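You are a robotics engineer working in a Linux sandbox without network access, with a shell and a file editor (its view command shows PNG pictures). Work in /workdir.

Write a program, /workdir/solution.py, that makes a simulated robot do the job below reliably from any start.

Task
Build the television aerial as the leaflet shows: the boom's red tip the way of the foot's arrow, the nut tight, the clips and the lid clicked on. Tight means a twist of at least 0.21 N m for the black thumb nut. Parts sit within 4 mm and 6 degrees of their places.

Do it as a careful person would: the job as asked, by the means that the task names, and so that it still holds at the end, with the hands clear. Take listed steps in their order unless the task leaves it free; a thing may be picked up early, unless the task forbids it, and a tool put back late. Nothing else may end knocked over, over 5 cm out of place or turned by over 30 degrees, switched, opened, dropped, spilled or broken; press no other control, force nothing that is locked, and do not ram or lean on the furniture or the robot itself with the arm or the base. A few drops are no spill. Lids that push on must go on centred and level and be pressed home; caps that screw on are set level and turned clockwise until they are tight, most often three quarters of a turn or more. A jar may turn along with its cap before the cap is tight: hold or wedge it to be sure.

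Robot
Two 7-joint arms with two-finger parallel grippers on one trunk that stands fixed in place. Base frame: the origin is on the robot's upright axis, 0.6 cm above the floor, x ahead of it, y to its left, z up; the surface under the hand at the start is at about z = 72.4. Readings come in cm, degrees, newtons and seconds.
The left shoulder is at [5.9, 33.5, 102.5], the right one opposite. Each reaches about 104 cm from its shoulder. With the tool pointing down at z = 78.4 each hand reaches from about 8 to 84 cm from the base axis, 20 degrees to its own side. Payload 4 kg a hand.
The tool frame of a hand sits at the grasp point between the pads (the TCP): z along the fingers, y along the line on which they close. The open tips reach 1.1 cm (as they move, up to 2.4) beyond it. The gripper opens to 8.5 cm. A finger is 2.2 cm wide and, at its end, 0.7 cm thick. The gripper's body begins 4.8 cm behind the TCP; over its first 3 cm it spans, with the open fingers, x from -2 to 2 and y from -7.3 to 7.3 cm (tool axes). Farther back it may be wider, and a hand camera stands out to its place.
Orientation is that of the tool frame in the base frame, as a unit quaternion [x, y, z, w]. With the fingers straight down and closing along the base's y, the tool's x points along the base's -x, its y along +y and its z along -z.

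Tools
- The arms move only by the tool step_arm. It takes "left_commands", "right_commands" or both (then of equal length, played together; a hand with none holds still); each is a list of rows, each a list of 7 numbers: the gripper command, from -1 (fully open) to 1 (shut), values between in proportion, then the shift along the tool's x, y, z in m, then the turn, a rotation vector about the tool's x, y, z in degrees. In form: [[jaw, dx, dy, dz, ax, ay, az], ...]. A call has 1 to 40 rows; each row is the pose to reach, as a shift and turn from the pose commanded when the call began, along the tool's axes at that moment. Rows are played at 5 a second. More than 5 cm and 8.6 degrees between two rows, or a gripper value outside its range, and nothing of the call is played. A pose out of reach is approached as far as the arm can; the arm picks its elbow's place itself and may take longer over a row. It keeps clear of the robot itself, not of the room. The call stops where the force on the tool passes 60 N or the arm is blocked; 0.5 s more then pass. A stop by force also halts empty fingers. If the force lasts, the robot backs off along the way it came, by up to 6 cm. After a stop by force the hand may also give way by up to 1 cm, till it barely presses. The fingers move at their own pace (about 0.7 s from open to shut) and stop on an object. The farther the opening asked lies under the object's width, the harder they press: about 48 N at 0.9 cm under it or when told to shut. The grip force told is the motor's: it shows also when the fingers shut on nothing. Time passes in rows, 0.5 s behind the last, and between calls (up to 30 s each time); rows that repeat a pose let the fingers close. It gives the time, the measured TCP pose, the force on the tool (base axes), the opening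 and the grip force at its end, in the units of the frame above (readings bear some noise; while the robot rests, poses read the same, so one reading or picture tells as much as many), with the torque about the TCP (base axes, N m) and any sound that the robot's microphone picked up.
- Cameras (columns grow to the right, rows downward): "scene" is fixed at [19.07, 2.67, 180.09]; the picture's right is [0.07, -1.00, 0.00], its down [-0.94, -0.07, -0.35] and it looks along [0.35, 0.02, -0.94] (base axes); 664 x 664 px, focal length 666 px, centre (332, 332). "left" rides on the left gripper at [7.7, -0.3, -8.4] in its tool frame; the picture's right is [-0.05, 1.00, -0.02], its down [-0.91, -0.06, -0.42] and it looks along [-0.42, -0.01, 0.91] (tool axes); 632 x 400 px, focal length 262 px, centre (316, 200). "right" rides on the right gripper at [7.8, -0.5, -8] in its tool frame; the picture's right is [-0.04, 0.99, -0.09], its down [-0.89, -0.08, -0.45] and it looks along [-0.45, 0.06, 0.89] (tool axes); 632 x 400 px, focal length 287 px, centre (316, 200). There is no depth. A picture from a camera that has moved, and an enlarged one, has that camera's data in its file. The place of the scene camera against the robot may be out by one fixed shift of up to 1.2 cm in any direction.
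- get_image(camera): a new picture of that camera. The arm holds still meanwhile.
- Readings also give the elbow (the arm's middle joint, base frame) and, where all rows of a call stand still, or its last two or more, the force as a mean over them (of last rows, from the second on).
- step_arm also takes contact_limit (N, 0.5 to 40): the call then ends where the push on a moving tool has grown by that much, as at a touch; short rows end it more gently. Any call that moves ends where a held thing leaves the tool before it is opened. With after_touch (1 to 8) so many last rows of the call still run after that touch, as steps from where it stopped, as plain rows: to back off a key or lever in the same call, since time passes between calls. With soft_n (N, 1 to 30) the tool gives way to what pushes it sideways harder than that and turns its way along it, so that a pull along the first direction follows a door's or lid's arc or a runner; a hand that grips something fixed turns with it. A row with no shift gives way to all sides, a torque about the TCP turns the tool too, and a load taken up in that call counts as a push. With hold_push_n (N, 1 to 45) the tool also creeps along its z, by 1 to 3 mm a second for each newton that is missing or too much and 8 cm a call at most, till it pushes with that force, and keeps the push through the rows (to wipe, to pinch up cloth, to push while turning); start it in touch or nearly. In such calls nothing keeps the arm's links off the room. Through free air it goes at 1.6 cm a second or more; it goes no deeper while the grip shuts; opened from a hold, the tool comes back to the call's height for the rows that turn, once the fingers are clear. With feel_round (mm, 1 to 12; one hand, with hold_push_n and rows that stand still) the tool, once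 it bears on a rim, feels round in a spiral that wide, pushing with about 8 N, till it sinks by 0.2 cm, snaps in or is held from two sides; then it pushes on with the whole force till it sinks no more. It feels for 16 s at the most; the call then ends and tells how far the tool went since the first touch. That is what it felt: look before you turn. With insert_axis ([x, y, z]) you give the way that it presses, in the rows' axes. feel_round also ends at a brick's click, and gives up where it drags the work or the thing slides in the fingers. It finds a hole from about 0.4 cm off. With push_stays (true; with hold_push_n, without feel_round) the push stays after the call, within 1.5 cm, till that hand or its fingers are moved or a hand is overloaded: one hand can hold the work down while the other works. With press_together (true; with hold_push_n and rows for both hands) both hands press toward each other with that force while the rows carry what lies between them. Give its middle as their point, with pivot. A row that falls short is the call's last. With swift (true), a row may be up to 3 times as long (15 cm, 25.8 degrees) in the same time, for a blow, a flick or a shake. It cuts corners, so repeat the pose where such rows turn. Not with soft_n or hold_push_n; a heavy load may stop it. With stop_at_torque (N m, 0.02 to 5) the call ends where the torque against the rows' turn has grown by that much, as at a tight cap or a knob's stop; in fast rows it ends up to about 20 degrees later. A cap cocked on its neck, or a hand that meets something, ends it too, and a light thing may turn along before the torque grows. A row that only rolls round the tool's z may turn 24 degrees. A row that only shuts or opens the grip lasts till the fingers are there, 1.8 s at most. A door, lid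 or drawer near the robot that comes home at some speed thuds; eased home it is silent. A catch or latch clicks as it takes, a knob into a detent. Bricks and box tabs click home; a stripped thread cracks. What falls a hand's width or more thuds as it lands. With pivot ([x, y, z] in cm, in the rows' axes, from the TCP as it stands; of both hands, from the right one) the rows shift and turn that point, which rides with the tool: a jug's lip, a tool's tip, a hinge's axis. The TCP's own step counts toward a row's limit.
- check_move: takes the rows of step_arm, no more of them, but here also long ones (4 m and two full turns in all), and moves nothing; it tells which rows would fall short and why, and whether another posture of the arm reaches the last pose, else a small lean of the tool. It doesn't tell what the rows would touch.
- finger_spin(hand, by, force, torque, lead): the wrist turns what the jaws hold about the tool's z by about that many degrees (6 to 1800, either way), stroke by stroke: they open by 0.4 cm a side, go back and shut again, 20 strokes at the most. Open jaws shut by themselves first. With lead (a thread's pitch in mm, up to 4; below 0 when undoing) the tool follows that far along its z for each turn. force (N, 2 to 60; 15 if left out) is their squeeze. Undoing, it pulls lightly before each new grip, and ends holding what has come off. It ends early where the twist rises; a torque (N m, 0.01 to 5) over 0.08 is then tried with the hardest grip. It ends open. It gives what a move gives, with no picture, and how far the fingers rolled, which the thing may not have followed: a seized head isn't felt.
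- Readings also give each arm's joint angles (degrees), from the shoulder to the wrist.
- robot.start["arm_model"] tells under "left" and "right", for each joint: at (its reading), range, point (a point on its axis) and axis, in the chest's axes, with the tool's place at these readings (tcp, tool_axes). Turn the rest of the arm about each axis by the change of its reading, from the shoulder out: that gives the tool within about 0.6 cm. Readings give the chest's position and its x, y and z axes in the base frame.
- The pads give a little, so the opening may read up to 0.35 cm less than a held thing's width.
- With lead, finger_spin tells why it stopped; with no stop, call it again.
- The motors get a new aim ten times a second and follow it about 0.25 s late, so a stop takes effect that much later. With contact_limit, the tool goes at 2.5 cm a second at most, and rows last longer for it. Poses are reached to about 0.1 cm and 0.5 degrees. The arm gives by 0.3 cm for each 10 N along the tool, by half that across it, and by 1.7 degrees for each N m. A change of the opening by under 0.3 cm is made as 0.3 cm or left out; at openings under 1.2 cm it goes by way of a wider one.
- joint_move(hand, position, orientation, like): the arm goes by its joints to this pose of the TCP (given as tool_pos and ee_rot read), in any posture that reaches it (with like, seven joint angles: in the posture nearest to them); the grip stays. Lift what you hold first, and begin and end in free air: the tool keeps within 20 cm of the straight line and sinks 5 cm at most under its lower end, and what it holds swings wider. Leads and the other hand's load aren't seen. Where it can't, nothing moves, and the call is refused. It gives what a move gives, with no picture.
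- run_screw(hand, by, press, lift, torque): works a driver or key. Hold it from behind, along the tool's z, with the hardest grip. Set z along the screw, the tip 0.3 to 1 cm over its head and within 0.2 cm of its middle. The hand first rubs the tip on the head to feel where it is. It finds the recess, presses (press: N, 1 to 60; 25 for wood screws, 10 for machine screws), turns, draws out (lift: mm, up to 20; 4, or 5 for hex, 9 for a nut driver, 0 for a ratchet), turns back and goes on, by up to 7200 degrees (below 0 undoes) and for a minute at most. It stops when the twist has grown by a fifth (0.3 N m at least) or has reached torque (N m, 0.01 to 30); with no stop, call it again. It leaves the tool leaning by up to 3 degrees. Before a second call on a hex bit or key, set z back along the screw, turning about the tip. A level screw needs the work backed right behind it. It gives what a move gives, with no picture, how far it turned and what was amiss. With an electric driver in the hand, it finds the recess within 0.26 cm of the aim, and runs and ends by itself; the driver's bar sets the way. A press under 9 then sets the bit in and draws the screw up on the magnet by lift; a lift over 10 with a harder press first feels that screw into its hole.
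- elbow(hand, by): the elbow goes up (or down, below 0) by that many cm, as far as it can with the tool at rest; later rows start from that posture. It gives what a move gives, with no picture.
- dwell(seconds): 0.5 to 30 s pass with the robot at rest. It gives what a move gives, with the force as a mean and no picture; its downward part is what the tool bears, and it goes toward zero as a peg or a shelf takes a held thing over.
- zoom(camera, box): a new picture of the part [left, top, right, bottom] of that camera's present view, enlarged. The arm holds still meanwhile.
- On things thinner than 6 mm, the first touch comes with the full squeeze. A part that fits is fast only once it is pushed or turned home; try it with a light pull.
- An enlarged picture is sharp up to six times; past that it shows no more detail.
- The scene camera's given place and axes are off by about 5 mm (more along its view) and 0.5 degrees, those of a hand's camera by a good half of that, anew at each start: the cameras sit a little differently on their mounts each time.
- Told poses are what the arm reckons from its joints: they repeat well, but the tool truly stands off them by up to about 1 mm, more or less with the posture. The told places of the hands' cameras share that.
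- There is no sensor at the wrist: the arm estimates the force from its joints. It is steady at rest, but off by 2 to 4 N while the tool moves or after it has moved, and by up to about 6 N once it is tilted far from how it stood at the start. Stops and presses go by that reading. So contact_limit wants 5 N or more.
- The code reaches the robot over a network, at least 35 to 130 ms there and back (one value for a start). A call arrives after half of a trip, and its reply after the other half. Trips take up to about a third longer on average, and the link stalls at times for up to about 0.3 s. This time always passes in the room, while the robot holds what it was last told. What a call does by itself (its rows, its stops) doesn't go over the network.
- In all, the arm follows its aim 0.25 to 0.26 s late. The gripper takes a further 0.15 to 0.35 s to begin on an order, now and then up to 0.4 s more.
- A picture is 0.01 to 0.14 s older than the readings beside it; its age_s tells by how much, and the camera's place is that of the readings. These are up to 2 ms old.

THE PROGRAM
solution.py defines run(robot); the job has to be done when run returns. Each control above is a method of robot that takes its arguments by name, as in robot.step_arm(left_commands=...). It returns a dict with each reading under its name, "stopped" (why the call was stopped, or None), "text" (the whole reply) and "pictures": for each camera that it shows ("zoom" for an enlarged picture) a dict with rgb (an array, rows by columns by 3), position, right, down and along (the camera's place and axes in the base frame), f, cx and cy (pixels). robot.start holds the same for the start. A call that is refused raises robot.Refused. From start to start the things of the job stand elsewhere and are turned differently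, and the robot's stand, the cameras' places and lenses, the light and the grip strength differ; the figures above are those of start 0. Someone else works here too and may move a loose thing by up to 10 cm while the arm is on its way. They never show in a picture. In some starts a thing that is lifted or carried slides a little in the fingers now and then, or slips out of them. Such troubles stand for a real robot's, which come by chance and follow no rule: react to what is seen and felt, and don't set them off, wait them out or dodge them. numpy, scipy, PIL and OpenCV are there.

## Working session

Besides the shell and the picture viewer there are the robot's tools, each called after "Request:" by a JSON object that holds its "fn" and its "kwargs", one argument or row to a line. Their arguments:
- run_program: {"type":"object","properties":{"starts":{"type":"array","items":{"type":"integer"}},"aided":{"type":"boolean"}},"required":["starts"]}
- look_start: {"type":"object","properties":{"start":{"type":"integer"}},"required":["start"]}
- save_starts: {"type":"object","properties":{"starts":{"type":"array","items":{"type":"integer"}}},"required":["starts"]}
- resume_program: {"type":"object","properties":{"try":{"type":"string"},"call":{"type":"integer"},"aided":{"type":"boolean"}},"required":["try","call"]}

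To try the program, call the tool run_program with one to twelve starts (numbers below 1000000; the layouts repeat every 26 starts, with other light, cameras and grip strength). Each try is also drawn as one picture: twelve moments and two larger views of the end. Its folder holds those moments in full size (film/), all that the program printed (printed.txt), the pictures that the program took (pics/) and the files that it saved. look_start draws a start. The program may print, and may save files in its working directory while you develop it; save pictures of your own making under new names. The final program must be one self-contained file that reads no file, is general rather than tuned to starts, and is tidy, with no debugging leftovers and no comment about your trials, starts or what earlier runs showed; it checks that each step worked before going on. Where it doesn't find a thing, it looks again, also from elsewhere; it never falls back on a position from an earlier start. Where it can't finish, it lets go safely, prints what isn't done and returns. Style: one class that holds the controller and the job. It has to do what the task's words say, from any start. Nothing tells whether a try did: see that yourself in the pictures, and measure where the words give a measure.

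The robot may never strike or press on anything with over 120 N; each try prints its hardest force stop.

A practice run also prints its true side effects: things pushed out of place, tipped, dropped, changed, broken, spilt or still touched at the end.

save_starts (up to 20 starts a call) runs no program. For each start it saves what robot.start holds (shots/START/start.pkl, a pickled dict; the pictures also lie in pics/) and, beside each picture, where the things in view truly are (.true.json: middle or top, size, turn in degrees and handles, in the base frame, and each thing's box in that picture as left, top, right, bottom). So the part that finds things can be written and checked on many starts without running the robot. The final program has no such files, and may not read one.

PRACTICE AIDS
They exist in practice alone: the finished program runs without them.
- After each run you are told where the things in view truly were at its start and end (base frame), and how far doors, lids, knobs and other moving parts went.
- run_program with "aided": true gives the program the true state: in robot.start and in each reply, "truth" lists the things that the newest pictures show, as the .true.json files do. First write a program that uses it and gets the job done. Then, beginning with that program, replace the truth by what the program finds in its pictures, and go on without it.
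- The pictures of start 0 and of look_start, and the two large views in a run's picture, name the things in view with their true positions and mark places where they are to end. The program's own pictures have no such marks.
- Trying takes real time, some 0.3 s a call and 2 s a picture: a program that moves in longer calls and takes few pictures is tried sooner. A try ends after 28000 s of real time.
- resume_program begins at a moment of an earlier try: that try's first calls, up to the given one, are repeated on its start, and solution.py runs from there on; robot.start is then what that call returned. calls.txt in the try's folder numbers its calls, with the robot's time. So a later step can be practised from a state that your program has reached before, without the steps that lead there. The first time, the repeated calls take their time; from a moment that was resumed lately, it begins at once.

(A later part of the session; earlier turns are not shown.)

```bash
cd /workdir && for s in 0 1; do ./lg.sh 015_start$s 220 500 130 | grep -A1 "stop_at" | grep "dwell" | sed 's/{seconds: 0.5}//; s/ J .*//' | tail -n +6| head -22;  ./lg.sh 015_start$s 220 500 | grep -B8 -m1 "RAISE the aer"; done; ./lg.sh 015_start1 100 152 | grep -B6 -A6 "RAISE\|False"
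```

```text
 262 381.4 . dwell r 0  T(34.94 2.82 82.64 y-88 l0,0) F [1.0,0.0,-0.4] Tz -0.07 w 2.76 g 16.5
 268 395.8 . dwell r 0  T(35.02 2.82 82.56 y-89 l0,-0) F [-1.2,1.1,0.9] Tz 0.05 w 2.83 g 18.4
 274 410.0 . dwell r 0  T(35.00 2.86 82.50 y-89 l0,-0) F [0.3,-1.1,-0.9] Tz 0.03 w 2.83 g 19.7
 280 423.7 . dwell r 0  T(34.90 2.85 82.40 y-86 l0,0) F [1.5,0.0,1.2] Tz -0.12 w 2.76 g 16.4
 286 436.4 . dwell r 0  T(34.94 2.71 82.38 y145 l-0,0) F [1.2,1.4,0.6] Tz -0.13 w 2.81 g 18.2
 288 438.6 . dwell r 0  T(34.94 2.54 82.33 y126 l-0,0) F [1.9,-0.6,1.4] Tz -0.15 w 2.76 g 17.4
 290 440.7 . dwell r 0  T(34.69 2.58 82.34 y113 l-1,-0) F [2.1,-0.9,0.1] Tz -0.19 w 2.81 g 18.8
 292 442.8 . dwell r 0  T(34.63 2.59 82.34 y109 l-1,-0) F [1.1,1.0,-0.1] Tz -0.03 w 2.83 g 19.5
 294 445.1 . dwell r 0  T(34.40 2.40 82.31 y87 l-1,-0) F [-0.2,0.2,-0.8] Tz -0.23 w 2.76 g 16.9
 296 447.1 . dwell r 0  T(34.33 2.50 82.30 y83 l-1,-0) F [2.3,1.3,1.8] Tz -0.26 w 2.81 g 17.7
 298 449.2 . dwell r 0  T(34.17 2.35 82.22 y75 l-1,-0) F [-0.7,-2.8,-0.6] Tz 0.01 w 2.76 g 16.8
 300 451.3 . dwell r 0  T(34.03 2.58 82.21 y71 l-1,-0) F [2.6,2.1,-0.7] Tz -0.12 w 2.76 g 16.6
 302 453.3 . dwell r 0  T(33.92 2.64 82.19 y68 l-1,-0) F [-0.7,-0.7,1.3] Tz -0.05 w 2.76 g 15.9
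 304 455.3 . dwell r 0  T(33.78 2.62 82.16 y66 l-1,-0) F [1.4,0.4,0.7] Tz 0.2 w 2.81 g 16.4
 306 459.2 . dwell r 0  T(33.16 3.34 82.19 y-24 l-1,0) F [-0.2,0.5,2.0] Tz 0.0 w 2.37 g 0.0
 308 461.8 . dwell r 0  T(32.99 4.36 82.26 y-88 l-1,2) F [-0.3,17.7,-2.7] Tz 0.24 w 2.37 g 0.0
 314 479.5 . dwell r 0  T(33.34 3.36 82.59 y100 l-1,1) F [0.4,-2.4,2.4] Tz -0.09 w 2.6 g 0.2
 316 485.5 . dwell r 0  T(33.38 4.41 82.71 y-88 l-1,2) F [3.0,17.3,3.3] Tz 0.29 w 2.6 g 6.1
 322 497.0 . dwell r 0  T(33.47 3.22 82.39 y179 l-1,0) F [2.6,0.1,-0.8] Tz -0.12 w 2.83 g 20.3
 324 499.3 . dwell r 0  T(33.27 3.53 82.42 y154 l-1,1) F [-1.1,0.8,0.9] Tz 0.05 w 2.76 g 17.5
 326 502.3 . dwell r 0  T(33.28 4.21 82.48 y116 l-1,1) F [-1.1,-0.7,-0.4] Tz -0.03 w 2.44 g 0.2
 328 508.8 . dwell r 0  T(33.39 4.37 82.66 y-89 l-1,2) F [2.8,-0.3,1.5] Tz 0.07 w 2.44 g 0.0
 363 583.1 . l 2 T(35.25 20.13 80.32 y80 l-4,-24) F [1.2,0.2,1.0] Tz 0.13 w 4.05 g 0.0 J [-19,35,-26,130,-26,23,-58] tw34 E [28,41,137] 
 364 584.9 . l 6 T(35.69 22.76 86.28 y80 l-4,-24) F [2.1,-1.1,0.7] Tz -0.28 w 4.07 g 0.1 J [-23,24,-24,126,-24,38,-59] tw47 E [22,40,141] 
 365 586.6 . r 6 T(33.84 4.59 88.76 y-171 l-1,3) F [0.7,-1.0,-1.2] Tz -0.03 w 4.05 g 0.0 J [14,50,-69,96,48,67,95] tw139 E [37,-26,130] 
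 365 586.6 < tighten False
 365 586.6 > check_seated right nutP(34.89 2.82 80.06 y0.4 t0.1) [nut foot [0 0 7.00] 1.10]
 366 588.2 . r 2 T(33.83 4.60 88.73 y-171 l-1,3) F [0.6,-0.7,-0.9] Tz 0.0 w 8.49 g 0.1 J [14,50,-69,96,48,67,95] tw139 E [37,-26,130] 
 366 588.2 > look_at_seat right [nut foot [0 0 7.00] 1.10]
 368 588.2 refit_aerial sc 0.43 n762 mv [0.91 0.2 0.02] 0.1 [ERR [-0.87 1.96 -0.01] yaw 90.0/90.0 tilt 0.1/0 z [78.0,79.9]]
 368 588.2 RAISE the aerial has been moved
 251 353.0 . dwell r 0  T(34.04 3.02 83.22 y-88 l-0,0) F [-1.3,1.1,1.0] Tz 0.17 w 2.59 g 20.4
 257 367.5 . dwell r 0  T(34.04 3.00 83.12 y-88 l-0,0) F [-2.2,2.3,-0.2] Tz 0.1 w 2.59 g 21.0
 263 381.3 . dwell r 0  T(34.04 3.03 83.03 y-88 l-0,0) F [-0.9,1.5,1.2] Tz 0.21 w 2.64 g 20.4
 269 391.9 . dwell r 0  T(33.98 2.99 83.00 y131 l-0,-0) F [-0.3,-0.3,0.9] Tz 0.16 w 2.59 g 21.1
 271 394.1 . dwell r 0  T(34.10 2.86 83.02 y109 l-1,-0) F [2.4,1.8,0.2] Tz 0.06 w 2.56 g 18.4
 273 396.1 . dwell r 0  T(34.11 2.80 83.02 y104 l-1,-0) F [-0.5,-2.9,0.1] Tz 0.02 w 2.56 g 19.3
 275 398.2 . dwell r 0  T(34.03 2.95 83.04 y99 l-1,0) F [1.2,-0.4,1.3] Tz 0.12 w 2.56 g 19.3
 277 400.2 . dwell r 0  T(34.04 2.95 83.04 y96 l-1,0) F [0.9,-0.1,1.2] Tz 0.09 w 2.59 g 20.7
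 279 402.6 . dwell r 0  T(34.02 3.00 83.06 y63 l-1,-0) F [0.4,-1.1,-0.2] Tz 0.09 w 2.59 g 20.4
 281 404.6 . dwell r 0  T(34.10 3.03 83.06 y59 l-1,-0) F [0.9,1.0,1.0] Tz 0.04 w 2.59 g 20.3
 283 406.8 . dwell r 0  T(34.10 3.02 83.07 y46 l-1,0) F [-1.4,-1.5,3.3] Tz 0.15 w 2.56 g 19.4
 285 408.9 . dwell r 0  T(34.22 3.07 83.09 y37 l-1,0) F [0.8,-0.6,-0.1] Tz 0.15 w 2.59 g 20.1
 287 410.9 . dwell r 0  T(34.24 3.07 83.09 y33 l-1,0) F [-0.2,0.5,1.4] Tz -0.12 w 2.59 g 21.4
 289 413.1 . dwell r 0  T(34.25 3.02 83.09 y18 l-1,0) F [1.7,-0.8,0.5] Tz 0.04 w 2.56 g 19.4
 291 415.1 . dwell r 0  T(34.22 3.01 83.09 y14 l-1,0) F [0.8,2.8,0.6] Tz 0.04 w 2.56 g 19.2
 293 417.1 . dwell r 0  T(34.20 2.97 83.07 y10 l-1,1) F [2.3,1.1,0.9] Tz 0.02 w 2.56 g 19.0
 295 419.1 . dwell r 0  T(34.16 2.97 83.08 y8 l-0,0) F [2.7,0.6,1.6] Tz 0.28 w 2.56 g 18.8
 297 421.1 . dwell r 0  T(34.13 2.98 83.09 y6 l-1,0) F [1.4,-0.8,2.0] Tz 0.09 w 2.56 g 19.6
 299 423.2 . dwell r 0  T(34.09 2.97 83.09 y-4 l-1,0) F [2.4,-0.9,0.9] Tz 0.01 w 2.64 g 21.6
 301 427.0 . dwell r 0  T(34.02 2.96 83.15 y-88 l-0,0) F [-1.4,-3.0,5.4] Tz 0.54 w 2.59 g 20.0
 307 437.9 . dwell r 0  T(34.11 2.97 83.10 y-178 l-1,0) F [-0.6,-1.3,0.9] Tz 0.07 w 2.59 g 19.9
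 309 439.9 . dwell r 0  T(34.17 2.95 83.09 y179 l-1,0) F [2.6,0.4,0.5] Tz 0.14 w 2.64 g 21.2
 492 685.3 . l 2 T(39.00 19.94 81.09 y63 l-11,-23) F [-1.8,0.3,-2.4] Tz -0.07 w 4.03 g 0.1 J [-4,36,-8,117,-28,42,-43] tw38 E [30,35,137] 
 493 687.1 . l 6 T(40.85 22.73 86.97 y63 l-11,-23) F [-1.4,0.2,-1.4] Tz 0.06 w 4.03 g 0.0 J [-6,30,-5,111,-24,55,-45] tw43 E [26,36,139] 
 494 688.9 . r 6 T(33.28 1.53 89.41 y-168 l-2,-1) F [0.6,-1.1,-1.8] Tz 0.02 w 3.87 g 0.1 J [12,50,-72,97,49,73,97] tw140 E [38,-28,130] 
 494 688.9 < tighten False cpu 1.0
 494 688.9 > check_seated right nutP(33.90 2.94 80.58 y28.2 t0.2) [nut foot [0 0 7.00] 1.10]
 495 690.7 . r 2 T(33.27 1.53 89.38 y-168 l-2,-1) F [0.6,-1.0,-1.8] Tz 0.01 w 8.51 g 0.1 J [12,50,-72,97,49,73,97] tw140 E [38,-28,130] 
 495 690.7 > look_at_seat right [nut foot [0 0 7.00] 1.10]
 497 690.7 refit_aerial sc 0.25 n832 mv [-0.56 1.08 -0.01] 0.6 [ERR [ 3.2 -1.91 0. ] yaw 88.2/62.0 tilt 0.1/0 z [73.6,81.2]]
 497 690.7 RAISE the aerial has been moved
 133 156.9 < feel 1.90
 133 156.9 > let_go right
 134 158.4 . r 2 T(33.89 3.16 82.06 y88 l-0,0) F [-0.1,0.0,0.8] Tz 0.05 w 3.47 g 0.0 J [35,39,-26,102,22,44,16] tw36 E [28,-18,135] 
 135 160.3 . r 6 T(33.93 3.13 88.57 y88 l-0,1) F [1.3,0.2,0.6] Tz -0.03 w 3.47 g 0.1 J [33,33,-29,98,19,53,19] tw36 E [25,-21,138] 
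 136 161.8 . r 2 T(33.92 3.13 88.54 y88 l-0,0) F [1.4,0.3,0.4] Tz -0.02 w 8.51 g 0.1 J [33,33,-29,98,19,54,19] tw36 E [25,-21,138] 
 136 161.8 > inspect right footP(33.89 3.35 75.34 y88.1 t0.4)
 138 161.8 refit footP(33.89 3.35 75.34 y88.1 t0.4) False sc 0.30 n555 mv [ 0.51 0.15 -0.17] 0.6 ERR [-0. -1.08 1.75] yaw 88.1/-45.0 tilt 0.4/0 z [73.6,81.2]
 138 161.8 > hunt foot [33.89 3.34 76.84]
 139 165.7 . r 14 T(61.88 -29.11 103.98 y-0 l0,-0) F [-0.3,0.5,1.7] Tz 0.08 w 8.51 g 0.0 J [2,36,-4,57,2,87,-6] tw-5 E [31,-33,137] 
 139 165.7 > overlook left 36.00 -2.66
 140 169.0 . l 13 T(35.96 -2.68 103.43 y-0 l13,0) F [0.6,1.5,-1.5] Tz -0.12 w 8.51 g 0.0 J [30,22,-38,88,27,71,-74] tw62 E [20,26,142] 
 145 169.0 < overlook view
 145 169.0 > overlook left 36.00 11.34
 146 171.4 . l 6 T(36.03 11.43 103.52 y0 l14,-0) F [0.3,0.4,-1.7] Tz -0.16 w 8.51 g 0.1 J [9,4,-36,107,14,60,-51] tw49 E [9,33,144] 
 151 171.4 < overlook view
 151 171.4 > find_missing [view view] [33.89 3.34 76.84]
 151 171.4 add footP(33.90 4.33 73.65 y-44.5 t0.2) ERR [-0. -0.06 0.06] yaw -44.5/-45.0 tilt 0.2/0 z [73.6,81.2]
 151 171.4 RAISE the foot had been moved
 151 171.4 PRINT the foot had been moved; trying again
 151 171.4 > free_hands
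 151 171.4 > place_foot
 151 171.4 > take footP(33.90 4.33 73.65 y-44.5 t0.2) f
 152 175.5 . l 9 T(34.76 3.30 86.67 y-45 l-7,7) F [0.2,0.8,-1.6] Tz 0.02 w 8.51 g 0.1 J [19,40,-42,97,26,64,-26] tw1 E [32,25,135] 
 152 175.5 > inspect left footP(33.90 4.33 73.65 y-44.5 t0.2)
```

```bash
cd /workdir && grep -l finger_spin runs/*/solution.py; for r in runs/00[5-9]_start11 runs/01[0-2]_start11; do if grep -q "finger_spin\|stop_at_torque" $r/solution.py; then echo == $r; sed -n '/^def run/,$p' $r/solution.py | cut -c1-220; tail -32 $r/printed.txt | cut -c1-420; fi; done | head -150
```

```text
runs/005_start11/solution.py
runs/008_start11/solution.py
== runs/005_start11
def run(robot):
    b=B(robot)
    b.move('left',[38.0,3.44,83.6],tag='')
    b.move('left',[38.0,3.44,78],step=.2,contact_limit=8,tag='seat')
    b.pic('left'); c,y=b.T('aerial boom')
    b.move('left',w=3.5,tag='open')
    b.rel('left',[0,0,7])
    b.zat('left',[38,0,80],5); b.T('aerial boom')
    b.move('left',[42,22,92],down(270))
    b.move('right',[60,-33,90],down(150),w=4.5); b.pic('right')
    n,y=b.T('thumb nut')
    b.move('right',n+[0,0,6],down(120)); b.zat('right',n,5)
    b.move('right',n+[0,0,2.3],down(120),step=2)
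    b.move('right',w=0,tag='grip nut')
    b.rel('right',[0,0,12],step=3,hold=3,tag='lift')
    b.move('right',[42,0,92],down(90))
    b.zat('right',[42,0,90],5)
    b.move('left',[42,14,86],rv([-55,0,0])@down(450),w=8.5,tag='look') if 0 else None
    b.move('right',[38,-0.1,86],down(90),tag='over'); b.pic('right'); n,y=b.T('thumb nut')
    b.rel('right',[0,0,-2.5],step=.15,contact_limit=6,tag='touch'); b.pic('right'); n,y=b.T('thumb nut')
    for k in range(3):
        r=b.upd(robot.finger_spin(hand='right',by=1800,lead=1.0,torque=0.3)); b.show('right','spin'); b.pic('right'); n,y=b.T('thumb nut'); b.T('aerial foot')
        if 'twist' in r['text']: break
    print(r['text'])
    b.move('right',w=4.5)
    b.rel('right',[0,0,6]); b.zat('right',n,5)
    b.move('right',[55,-25,88],down(90),w=3); b.pic('right')
    c,y=b.T('blue dir',np.array([56.7,-25.5]))
    b.move('right',c+[0,0,7],down(y+180)); b.zat('right',c,5)
    b.move('right',c+[0,0,2.4],down(y+180),step=2)
    b.move('right',w=0,tag='grip')
    b.rel('right',[0,0,12],step=3,hold=3,tag='lift'); b.zat('right',c+[0,0,12],5)
    b.move('right',[38,-3.6,88],down(90),tag='over'); b.pic('right'); b.pic('scene')
   true {'name': 'black thumb nut', 'centre': [69.1, -32.6, 74.5], 'yaw': 138.0, 'tilt': 0, 'foot_top_z': [73.6, 75.5]} OLD
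   true {'name': 'aerial foot', 'centre': [38.0, -0.1, 77.1], 'yaw': 90.0, 'tilt': 0, 'foot_top_z': [72.8, 81.4]} 
time: 74.8
left_tool_pos: [42.16, 21.92, 92.01]
left_ee_rot: [-0.707, 0.708, 0.003, -0.001]
left_contact_force: [-0.4, 1.8, -0.4]
left_mean force: [-0.35, 1.83, -0.48]
left_torque: [-0.36, -0.08, 0.11]
left_width: 3.49
left_grasp_force: 0.0
left_joint angles: [-8.6, 22.1, -33.7, 108.9, 14.9, 53.7, 57.9]
left_elbow: [21.2, 35.9, 141.6]
right_tool_pos: [38.08, 0.01, 85.38]
right_ee_rot: [0.705, 0.709, -0.001, -0.001]
right_contact_force: [-0.4, -0.4, 2.9]
right_mean force: [-0.36, -0.36, 2.82]
right_torque: [-0.21, -0.14, 0.05]
right_width: 2.11
right_grasp_force: 34.2
right_joint angles: [30.4, 35.6, -23.2, 99.0, 17.6, 49.1, 29.0]
right_elbow: [27.31, -21.2, 136.8]
chest position: [0.0, -0.01, 102.47]
chest axes: [[1.0, 0.0, 0.0], [0.0, 1.0, 0.0], [0.0, 0.0, 1.0]]
stops so far: 2
fingers rolled: 0.0
strokes: 0
stopped: the jaws are shut, and hold nothing
   true {'name': 'blue director rod', 'centre': [56.7, -25.5, 75.2], 'yaw': -105.0, 'tilt': 0, 'foot_top_z': [73.6, 76.8]} 
None err [0.02 0.   1.2 ] 0.42 right t 81.6 [ 56.72 -25.5   78.8 ] yaw 75.2 F [-7.1, -2.9, 23.7] T [0.16, 0.3, 0.19] w 3.14 g 4.5  ['stops so far: 2']
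grip err [-0.01  0.    0.07] 0.47 right t 82.7 [ 56.71 -25.5   78.87] yaw 75.3 F [-5.6, -2.5, 22.8] T [0.12, 0.26, 0.15] w 2.5 g 43.7  ['stops so far: 2']
lift err [-0.04  0.04 -1.22] 0.16 right t 84.9 [ 56.67 -25.46  89.65] yaw 75.3 F [0.2, 0.0, 0.9] T [0.04, 0.04, -0.02] w 2.5 g 43.9  ['stops so far: 2']
over err [ 0.02 -0.03 -0.08] 0.40 right t 87.0 [38.02 -3.63 87.92] yaw 89.8 F [1.0, -0.2, 3.1] T [0.02, 0.14, 0.08] w 2.5 g 44.0  ['stops so far: 2']
== runs/008_start11
def run(robot):
    b=B(robot)
    b.move('left',[38.0,3.44,83.6])
    b.move('left',[38.0,3.44,78],step=.2,contact_limit=8,tag='seat')
    b.move('left',hold=5,hold_push_n=10,feel_round=3,tag='feel')
    b.pic('left'); c,y=b.T('aerial boom')
    if c[2]>80:
        b.move('left',hold=10,hold_push_n=10,tag='push')
        b.pic('left'); c,y=b.T('aerial boom')
    if c[2]>80: return
    b.move('left',w=3.5)
    b.rel('left',[0,0,7])
    b.zat('left',[38,0,80],5); b.T('aerial boom')
    b.move('left',[42,26,92],down(270))
    b.move('right',[55,-25,90],down(90),w=3)
    b.move('right',[71.9,-32.5,84],down(-3),w=3)
    b.move('right',[71.9,-32.5,78.0],down(-3),step=1.5)
    b.move('right',w=0,tag='grip blue')
    b.rel('right',[0,0,6],step=3)
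    b.move('right',[45,-25,84],down(0))
    b.move('right',[45,-25,78],down(0))
    b.move('right',[45,-25,76.5],step=.1,contact_limit=6,tag='put')
    b.move('right',w=4.5)
    b.rel('right',[0,0,8],step=3)
    n=np.array([68.9,-32.8,74.5])
    b.move('right',n+[0,0,8],down(20)); b.zat('right',n,5);n,y=b.T('thumb nut')
    b.move('right',n+[0,0,1.9],down(20),step=1.5)
    b.move('right',w=0,tag='grip nut')
    b.rel('right',[0,0,12],step=3)
    b.move('right',[50,0,92],down(0))
    b.zat('right',[50,0,90],5)
    b.move('left',[50,12,88],rv([-70,0,0])@down(270),w=8.5,tag='look'); b.zat('left',[50,0,90],5)
    b.move('left',[42,26,92],down(270))
    b.move('right',[38,-0.1,86],down(40),tag='over'); b.pic('right'); n,y=b.T('thumb nut')
    b.rel('right',[38-n[0],-0.1-n[1],0])
    b.rel('right',[0,0,-2.5],step=.15,contact_limit=6,tag='touch'); b.pic('right'); n,y=b.T('thumb nut')
    b.move('right',hold=5,hold_push_n=6,feel_round=3,tag='feel'); b.pic('right'); n,y=b.T('thumb nut')
    for k in range(3):
        r=b.upd(robot.finger_spin(hand='right',by=1800,lead=1.0,torque=0.3)); b.show('right','spin'); b.pic('right'); n,y=b.T('thumb nut'); b.T('aerial foot')
        if 'twist' in r['text']: break
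    b.move('right',w=4.5)
    b.rel('right',[0,0,6]); b.zat('right',n,5)
seat err [0.07 0.02 5.27] 0.18 left t 50.9 [38.07  3.46 83.27] yaw -90.0 F [0.5, -0.6, -2.5] T [0.1, 0.0, 0.19] w 1.57 g 43.7 stopped in row 5 (left hand): the force on the tool changed by as much as was asked; the c ['stops so far: 1']
feel err [-0.09  0.33 -2.78] 1.55 left t 56.9 [37.98  3.79 80.49] yaw -90.2 F [0.7, 1.0, -2.4] T [-0.08, 0.03, 0.25] w 1.57 g 43.5 stopped in row 6 (left hand): it sank and bears again, or is held from two sides; the comm ['the left tool went since the first touch: [-0.12, 0.4, -2.77]', 'stops so far: 1']
   true {'name': 'aerial boom', 'centre': [38.0, 0.2, 79.7], 'yaw': 90.0, 'tilt': 2, 'foot_top_z': [78.0, 81.5]} 
   true {'name': 'aerial boom', 'centre': [38.0, 0.2, 79.7], 'yaw': 90.0, 'tilt': 0, 'foot_top_z': [78.6, 80.8]} 
grip blue err [ 0.01  0.   -0.07] 0.51 right t 68.8 [ 71.94 -32.54  77.98] yaw -2.9 F [0.3, -0.9, 1.7] T [0.07, -0.02, 0.0] w 1.66 g 43.6  ['stops so far: 1']
put err [ 0.02 -0.04  0.74] 0.16 right t 75.7 [ 45.02 -25.04  77.24] yaw 0.1 F [1.0, 0.4, 3.3] T [0.08, 0.14, 0.24] w 1.66 g 43.7 stopped in row 11 (right hand): the force on the tool changed by as much as was asked; the ['stops so far: 1']
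None err [-0.08 -0.12 -0.27] 0.73 right t 80.0 [ 68.82 -32.92  82.23] yaw 19.7 F [-1.1, 0.6, 1.2] T [-0.25, -0.25, 0.05] w 4.48 g 0.0  ['stops so far: 1']
   true {'name': 'black thumb nut', 'centre': [68.9, -32.8, 74.5], 'yaw': 132.0, 'tilt': 0, 'foot_top_z': [73.6, 75.5]} 
grip nut err [0.   0.   0.02] 0.16 right t 82.9 [ 68.97 -32.78  76.56] yaw 20.3 F [-2.0, 2.2, 1.6] T [-0.28, -0.37, 0.16] w 2.91 g 44.2  ['stops so far: 1']
look err [0.09 0.08 0.08] 0.12 left t 89.2 [50.09 12.08 88.08] yaw -89.9 F [-2.0, -0.4, -1.2] T [0.18, 0.0, 0.51] w 8.51 g 0.0  ['stops so far: 1']
over err [0.04 0.   0.  ] 0.28 right t 93.5 [38.04 -0.1  86.  ] yaw 39.8 F [-0.5, -0.4, 2.7] T [0.15, -0.1, 0.19] w 2.91 g 43.7  ['stops so far: 1']
   true {'name': 'black thumb nut', 'centre': [38.0, -0.1, 84.0], 'yaw': 151.0, 'tilt': 0, 'foot_top_z': [83.0, 84.9]} 
touch err [-0.03  0.01  0.45] 0.11 right t 98.4 [38.01 -0.09 83.92] yaw 39.7 F [-0.5, -0.2, 2.1] T [0.0, -0.12, 0.17] w 2.91 g 43.6 stopped in row 17 (right hand): the force on the tool changed by as much as was asked; the ['stops so far: 1']
   true {'name': 'black thumb nut', 'centre': [38.0, -0.1, 81.9], 'yaw': 151.0, 'tilt': 0, 'foot_top_z': [80.9, 82.9]} 
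feel err [ 0.09 -0.39  0.  ] 0.75 right t 115.7 [38.1  -0.48 83.92] yaw 39.2 F [4.4, 2.9, 7.8] T [-0.05, 0.13, 0.15] w 2.91 g 43.2  ['the right tool went since the first touch: [0.08, -0.38, 0.0]', 'stops so far: 1']
   true {'name': 'black thumb nut', 'centre': [38.1, -0.5, 81.9], 'yaw': 150.0, 'tilt': 0, 'foot_top_z': [80.9, 82.9]} 
spin right t 180.0 [37.83 -0.65 83.8 ] yaw -170.5 F [-0.8, 0.7, 2.8] T [-0.07, -0.13, 0.0] w 4.42 g 0.0  ['stops so far: 1', 'fingers rolled: 930.0', 'strokes: 6']
   true {'name': 'black thumb nut', 'centre': [37.9, -0.6, 81.6], 'yaw': -60.0, 'tilt': 0, 'foot_top_z': [80.7, 82.6]} 
   true {'name': 'aerial foot', 'centre': [37.9, -0.6, 77.1], 'yaw': 90.0, 'tilt': 0, 'foot_top_z': [72.8, 81.4]} 
spin right t 239.7 [37.82 -0.63 83.64] yaw -170.9 F [-0.4, -0.2, 1.5] T [-0.03, -0.08, -0.01] w 4.29 g 0.0  ['stops so far: 1', 'fingers rolled: 720.0', 'strokes: 5']
   true {'name': 'black thumb nut', 'centre': [37.9, -0.6, 81.4], 'yaw': -61.0, 'tilt': 0, 'foot_top_z': [80.5, 82.4]} 
   true {'name': 'aerial foot', 'centre': [37.9, -0.6, 77.1], 'yaw': 90.0, 'tilt': 0, 'foot_top_z': [72.8, 81.4]} 
spin right t 299.6 [37.88 -0.72 83.46] yaw -161.2 F [-0.3, -1.9, 1.5] T [0.22, 0.0, 0.03] w 4.42 g 0.0  ['stops so far: 1', 'fingers rolled: 710.0', 'strokes: 5']
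   true {'name': 'black thumb nut', 'centre': [37.9, -0.7, 81.2], 'yaw': -53.0, 'tilt': 0, 'foot_top_z': [80.3, 82.2]} 
   true {'name': 'aerial foot', 'centre': [37.9, -0.7, 77.1], 'yaw': 90.0, 'tilt': 0, 'foot_top_z': [72.8, 81.4]} 
== runs/009_start11
def run(robot):
    b=B(robot)
    b.move('right',[45,-25,92],down(90),w=4.5)
    b.move('left',[45.6,-0.4,97],down(200),w=8.5)
    b.move('left',[45.6,-0.4,97],down(180),w=8.5)
    c=b.pic('left')['pictures']['left']
    for k in (-14,0,14): b.zat('left',[37.9,-0.4+k,80.3],11,c)
    b.move('left',[37.9,15,90],down(450),w=3.5) if 0 else None
    b.move('left',[37.9,15,90],down(300),w=3.5)
    b.move('left',[37.9,15,90],down(450),w=3.5)
    print(b.last['left_joint angles'],b.last['left_elbow'])
    b.move('left',[37.9,15,81],down(450),w=3.5,step=2)
    b.move('left',w=0,tag='hold')
    b.move('right',[37.9,-0.7,90],down(0))
    b.move('right',[37.9,-0.7,83.4],down(0),step=2)
```

```bash
cd /workdir && ./lg.sh 015_start1 124 133 330; grep -h STOP runs/015_start*/log.txt | sed 's/.*STOP//; s/[0-9.]\+/N/g' | sort | uniq -c | sort -rn | head
```

```text
 124 137.8 . r 2 T(62.29 -13.07 87.64 y-89 l-0,-0) F [-0.1,-0.9,0.4] Tz 0.11 w 3.76 g 0.0 J [30,48,22,66,-17,69,-97] tw-109 E [34,-18,130] 
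 125 139.5 . r 5 T(62.27 -12.99 83.88 y-89 l0,-0) F [1.4,-0.6,2.9] Tz 0.14 w 3.76 g 0.0 J [30,50,21,69,-18,63,-97] tw-109 E [34,-17,129] 
 126 140.3 . r 1 T(62.28 -13.03 83.84 y-89 l-0,0) F [0.8,0.0,1.5] Tz 0.19 w 3.76 g 0.0 J [30,50,21,69,-18,63,-96] tw-109 E [35,-18,129] 
 127 142.7 . r 9 {contact_limit: 6.0} T(62.22 -13.03 81.09 y-89 l0,-0) F [0.4,0.3,1.2] Tz 0.25 w 3.76 g 0.0 J [30,52,21,71,-19,60,-96] tw-109 E [35,-17,128] 
 128 144.3 . r 2 T(62.23 -13.03 81.09 y-89 l0,-0) F [1.0,1.8,3.4] Tz 0.14 w 2.24 g 41.3 J [30,52,21,71,-19,60,-96] tw-109 E [35,-17,128] 
 128 144.3 < take right
 129 145.7 . r 4 T(62.04 -13.12 81.11 y-89 l-0,-0) F [0.1,-1.1,-17.5] Tz 0.23 w 2.24 g 42.0 J [30,52,21,71,-18,61,-96] tw-109 E [35,-17,128] 
 130 148.7 . r 12 T(50.61 -5.78 82.81 y-89 l1,0) F [7.8,-0.4,4.3] Tz 0.07 w 0.51 g 6.3 J [44,43,22,89,-18,51,-106] tw-121 E [27,-13,133] 
 130 148.7 > set_down right P(34.14 3.00 73.63 y87.8 t0.0)
 131 152.1 . r 13 T(41.90 -1.50 82.48 y4 l-0,-0) F [5.8,-6.4,2.6] Tz 0.01 w 0.51 g 40.0 J [39,38,-3,97,3,45,-40] tw-38 E [26,-17,136] 
 132 155.1 . r 12 T(33.71 3.11 82.03 y88 l-0,-0) F [0.5,-1.6,-14.9] Tz 0.19 w 0.51 g 40.3 J [36,39,-26,101,22,45,16] tw36 E [28,-18,135] 
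 133 156.9 . r 8 {contact_limit: 6.0} T(33.90 3.30 82.02 y88 l-0,0) F [-1.2,-1.9,0.6] Tz 0.16 w 0.51 g 40.2 J [35,39,-25,102,22,44,16] tw36 E [28,-18,135] STOP stopped in row 6 (right hand): the force on the tool changed by as much as was asked; the commanded pose now lies on the rows line,as far along as the tool got 
 133 156.9 < feel 1.90
 133 156.9 > let_go right
    363  stopped in row N (right hand): the torque grew by the amount asked; the commanded pose is now the measured one 
     10  stopped in row N (right hand): the force on the tool changed by as much as was asked; the commanded pose now lies on the row's line, as far along as the tool got 
      6  stopped in row N (right hand): the held thing left the tool; the commanded pose is now the measured one 
      3  stopped in row N (left hand): the force on the tool changed by as much as was asked; the commanded pose now lies on the row's line, as far along as the tool got 
```

```bash
cd /workdir && grep -h -B2 "left the tool" runs/015_start*/log.txt | sed -E 's/ +/ /g; s/J \[.*\]//' | cut -c1-170 | head -12; for s in 4 9; do grep -A26 "> close_on.*foot" runs/015_start$s/log.txt | grep "step_\|refit" | sed -E 's/ +/ /g; s/J \[.*\] //' | cut -c1-150 | tail -n +3; done; cat runs/009_start11/printed.txt | cut -c1-200 | tail -40
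```

```text
 303 454.2 . step_ r 8 {'stop_at_torque': 0.45} T(33.83 2.62 82.15 y66 l-1,-0) F [1.7, 0.2, 0.7] Tz -0.13 w 2.81 g 17.0  STOP stopped in row 2 (right hand): the torque gr
 304 455.3 . dwell r 0 {'seconds': 0.5} T(33.78 2.62 82.16 y66 l-1,-0) F [1.4, 0.4, 0.7] Tz 0.2 w 2.81 g 16.4  
 305 458.1 . step_ r 8 {'stop_at_torque': 0.45} T(33.19 3.34 82.18 y-24 l-1,0) F [1.0, 0.3, 0.5] Tz 0.02 w 2.37 g 0.0  STOP stopped in row 5 (right hand): the held thing 
--
 311 470.6 . dwell r 0 {'seconds': 0.5} T(33.45 3.29 82.48 y-171 l-1,1) F [3.1, -2.5, 3.2] Tz 0.12 w 4.23 g 6.7  
 312 476.4 . step_ r 2 T(33.63 2.89 82.55 y-171 l-0,0) F [1.9, -9.6, 7.4] Tz -0.01 w 2.76 g 8.5  
 313 478.4 . step_ r 14 {'stop_at_torque': 0.45} T(33.31 3.35 82.56 y100 l-1,1) F [-0.1, -2.4, 1.9] Tz -0.06 w 2.6 g 0.0  STOP stopped in row 5 (right hand): the held thi
--
 323 498.2 . step_ r 14 {'stop_at_torque': 0.45} T(33.24 3.54 82.42 y153 l-1,1) F [-0.4, -0.7, 0.7] Tz -0.23 w 2.76 g 18.2  STOP stopped in row 3 (right hand): the torque
 324 499.3 . dwell r 0 {'seconds': 0.5} T(33.27 3.53 82.42 y154 l-1,1) F [-1.1, 0.8, 0.9] Tz 0.05 w 2.76 g 17.5  
 325 501.2 . step_ r 13 {'stop_at_torque': 0.45} T(33.30 4.19 82.48 y116 l-1,1) F [-1.7, -0.4, 0.2] Tz -0.01 w 2.37 g 0.0  STOP stopped in row 3 (right hand): the held th
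--
 140 174.5 . step_ l 1 T(69.25 17.07 84.76 y-11 l0,-0) F [0.6, -0.2, 0.3] Tz -0.03 w 4.1 g 0.0 
 141 175.3 . step_ l 1 T(69.30 16.95 84.75 y-11 l0,0) F [0.8, -0.2, 0.9] Tz 0.02 w 4.1 g 0.0 
 142 177.8 . step_ l 9 {'contact_limit': 6.0} T(69.21 17.01 81.96 y-11 l-0,0) F [-0.4, -1.1, 2.1] Tz 0.16 w 4.1 g 0.0 
 143 179.4 . step_ l 2 T(69.23 17.05 81.97 y-11 l0,0) F [-1.2, -0.8, 2.1] Tz 0.48 w 2.5 g 54.8 
 144 180.8 . step_ l 4 T(69.20 17.06 81.97 y-11 l-0,0) F [6.6, -1.3, -11.7] Tz -0.11 w 2.5 g 55.0 
 145 184.8 . step_ l 17 T(49.92 7.45 81.93 y-11 l0,0) F [2.1, 1.0, -22.0] Tz 0.25 w 2.5 g 54.3 
 146 190.1 . step_ l 17 T(41.85 2.68 84.86 y95 l-1,0) F [-0.2, 0.0, -31.6] Tz -0.05 w 2.5 g 54.5 
 147 193.6 . step_ l 14 {'contact_limit': 6.0} T(41.89 3.03 81.23 y96 l0,-0) F [-0.2, -0.7, -28.1] Tz 0.05 w 2.5 g 54.6 
 148 195.9 . step_ l 2 T(41.85 3.04 81.05 y96 l1,-1) F [-0.4, -1.4, 1.0] Tz 0.13 w 3.74 g 0.1 
 149 197.7 . step_ l 6 T(41.79 3.06 87.57 y96 l1,-1) F [-0.2, -1.0, 0.7] Tz 0.0 w 3.74 g 0.1 
 150 199.6 . step_ l 2 T(41.78 3.07 87.54 y96 l1,-1) F [-0.1, -1.0, 0.6] Tz 0.0 w 8.46 g 0.1 
 152 199.6 refit footP(42.01 3.05 74.11 y95.8 t0.1) True sc 0.88 n537 mv [ 0.11 0.05 -0.03] 0.5 ERR [0.1 0.05 0.12] yaw 95.8/96.0 tilt 0.1/0 z [74.0, 
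 152 199.6 refit boomP(31.06 19.94 74.11 y95.8 t0.3) True sc 0.73 n114 mv [ 0.05 -0.04 0.09] 0.3 ERR [ 0.12 -0.06 0.08] yaw 95.8/96.0 tilt 0.3/0 z [74
 154 187.3 . step_ r 1 T(75.52 -10.13 83.36 y-91 l0,21) F [0.2, -0.3, 1.2] Tz 0.03 w 4.12 g 0.1 
 155 189.6 . step_ r 9 {'contact_limit': 6.0} T(75.48 -9.19 80.75 y-91 l0,20) F [0.4, -0.2, 1.6] Tz 0.18 w 4.12 g 0.1 
 156 191.2 . step_ r 2 T(75.49 -9.22 80.75 y-91 l0,20) F [1.6, -0.1, 1.4] Tz 0.25 w 2.6 g 61.8 
 157 192.6 . step_ r 4 T(75.25 -9.22 80.82 y-91 l-0,20) F [-1.3, -0.2, -8.7] Tz 0.02 w 2.6 g 61.1 
 158 197.3 . step_ r 21 T(50.22 0.16 81.69 y-91 l0,20) F [0.9, -0.1, -8.0] Tz 0.15 w 2.6 g 61.9 
 159 199.1 . step_ r 5 T(43.48 2.55 82.51 y-96 l2,20) F [-0.1, 0.2, -9.1] Tz 0.18 w 2.6 g 61.4 
 160 202.1 . step_ r 10 {'contact_limit': 6.0} T(43.34 2.60 80.00 y-96 l2,20) F [-1.0, 0.1, -8.6] Tz 0.04 w 2.6 g 61.9 STOP stopped in row 10 (right h
 161 203.5 . step_ r 2 T(43.35 2.60 79.99 y-96 l2,20) F [0.2, -0.2, 0.1] Tz 0.14 w 3.84 g 0.1 
 162 205.2 . step_ r 6 T(43.08 0.42 86.14 y-96 l2,20) F [-0.2, 1.6, 0.3] Tz 0.11 w 3.84 g 0.1 
 163 207.0 . step_ r 2 T(43.08 0.41 86.14 y-96 l2,20) F [-0.2, 1.6, 0.2] Tz 0.09 w 8.53 g 0.1 
 165 207.0 refit footP(43.44 3.07 72.85 y83.9 t0.3) True sc 0.87 n546 mv [0.07 0.04 0.07] 0.3 ERR [0.13 0.05 0.04] yaw 83.9/84.0 tilt 0.3/0 z [72.8, 8
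 165 207.0 refit boomP(32.82 -12.68 72.84 y84.2 t0.1) True sc 0.83 n138 mv [0.03 0.15 0. ] 0.2 ERR [ 0.15 -0.06 -0.04] yaw 84.2/84.0 tilt 0.1/0 z [72.
None err [-3.24 10.87 -1.19] 49.15 right t 303.7 [ 41.76 -14.13  90.81] yaw 139.1 F [-1.2, 2.0, 2.8] T [-0.31, 0.02, 0.1] w 4.42 g 0.1  ['right hand out of reach, approached as far as the arm can: row
[38.3, 18.5, 11.2, 114.7, -4.5, 47.0, -114.4] [16.9, 25.1, 142.41]
hold err [0.   0.02 0.02] 0.16 left t 318.7 [37.86 15.   80.97] yaw 89.8 F [-0.2, -0.5, 1.5] T [0.15, -0.02, 0.08] w 1.6 g 44.0  ['stops so far: 1']
None err [  3.78 -13.49   0.82] 138.78 right t 319.5 [ 41.68 -14.19  90.82] yaw 138.8 F [0.2, 0.9, 2.4] T [-0.16, 0.18, 0.14] w 4.42 g 0.1  ['right hand out of reach, approached as far as the arm can:
None err [  3.72 -13.64   7.41] 138.67 right t 320.3 [ 41.62 -14.34  90.81] yaw 138.7 F [-0.6, 0.4, 2.8] T [0.02, 0.1, 0.15] w 4.42 g 0.1  ['right hand out of reach, approached as far as the arm can: 
turn err [0.   0.   0.01] 178.16 right t 322.6 [ 41.61 -14.34  90.8 ] yaw 138.2 F [0.4, 0.9, 1.7] T [0.06, 0.19, 0.11] w 0.0 g 33.4  ['right hand out of reach, approached as far as the arm can: row 1 
turn err [-0.04 -0.1  -0.07] 177.69 right t 327.0 [ 41.49 -14.62  90.72] yaw 137.7 F [-0.1, 0.4, 2.2] T [0.11, -0.04, 0.02] w 0.0 g 35.0  ['right hand out of reach, approached as far as the arm can: r
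turn err [-0.04 -0.14 -0.01] 176.93 right t 331.3 [ 41.41 -14.79  90.72] yaw 136.9 F [0.5, 1.0, 0.8] T [-0.04, 0.0, 0.04] w 0.0 g 35.3  ['right hand out of reach, approached as far as the arm can: row
turn err [-0.06 -0.08 -0.08] 176.42 right t 336.1 [ 41.31 -15.02  90.65] yaw 136.4 F [-1.6, 0.7, 1.9] T [0.01, -0.19, 0.04] w 0.0 g 35.4  ['right hand out of reach, approached as far as the arm can: r
turn err [-0.09 -0.06 -0.02] 175.80 right t 340.4 [ 41.26 -15.14  90.66] yaw 135.8 F [-1.7, 0.5, 0.5] T [-0.09, -0.04, 0.07] w 0.0 g 35.4  ['right hand out of reach, approached as far as the arm can: 
turn err [-0.04 -0.15 -0.01] 175.33 right t 344.6 [ 41.19 -15.42  90.67] yaw 135.3 F [-1.6, 1.5, 1.4] T [-0.11, -0.08, 0.15] w 0.0 g 35.2  ['right hand out of reach, approached as far as the arm can: 
turn err [-0.05 -0.17  0.02] 174.36 right t 348.7 [ 41.05 -15.62  90.59] yaw 134.4 F [-1.3, -0.5, 3.6] T [0.19, -0.09, 0.07] w 0.0 g 35.2  ['right hand out of reach, approached as far as the arm can: 
turn err [-0.05 -0.13 -0.02] 174.10 right t 353.1 [ 40.97 -15.81  90.56] yaw 134.1 F [-0.4, 1.0, 2.1] T [-0.08, -0.07, 0.18] w 0.0 g 35.2  ['right hand out of reach, approached as far as the arm can: 
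turn err [-0.1  -0.08  0.  ] 173.33 right t 357.4 [ 40.93 -15.96  90.59] yaw 133.3 F [-1.0, 1.2, 0.9] T [-0.14, -0.21, 0.05] w 0.0 g 35.7  ['right hand out of reach, approached as far as the arm can: 
turn err [-0.11 -0.03 -0.02] 172.82 right t 361.8 [ 40.78 -16.15  90.55] yaw 132.8 F [1.5, 0.9, 1.0] T [-0.07, 0.27, -0.02] w 0.0 g 34.7  ['right hand out of reach, approached as far as the arm can: r
   true {'name': 'black thumb nut', 'centre': [37.9, -0.7, 81.2], 'yaw': -53.0, 'tilt': 0, 'foot_top_z': [80.3, 82.2]} 
```

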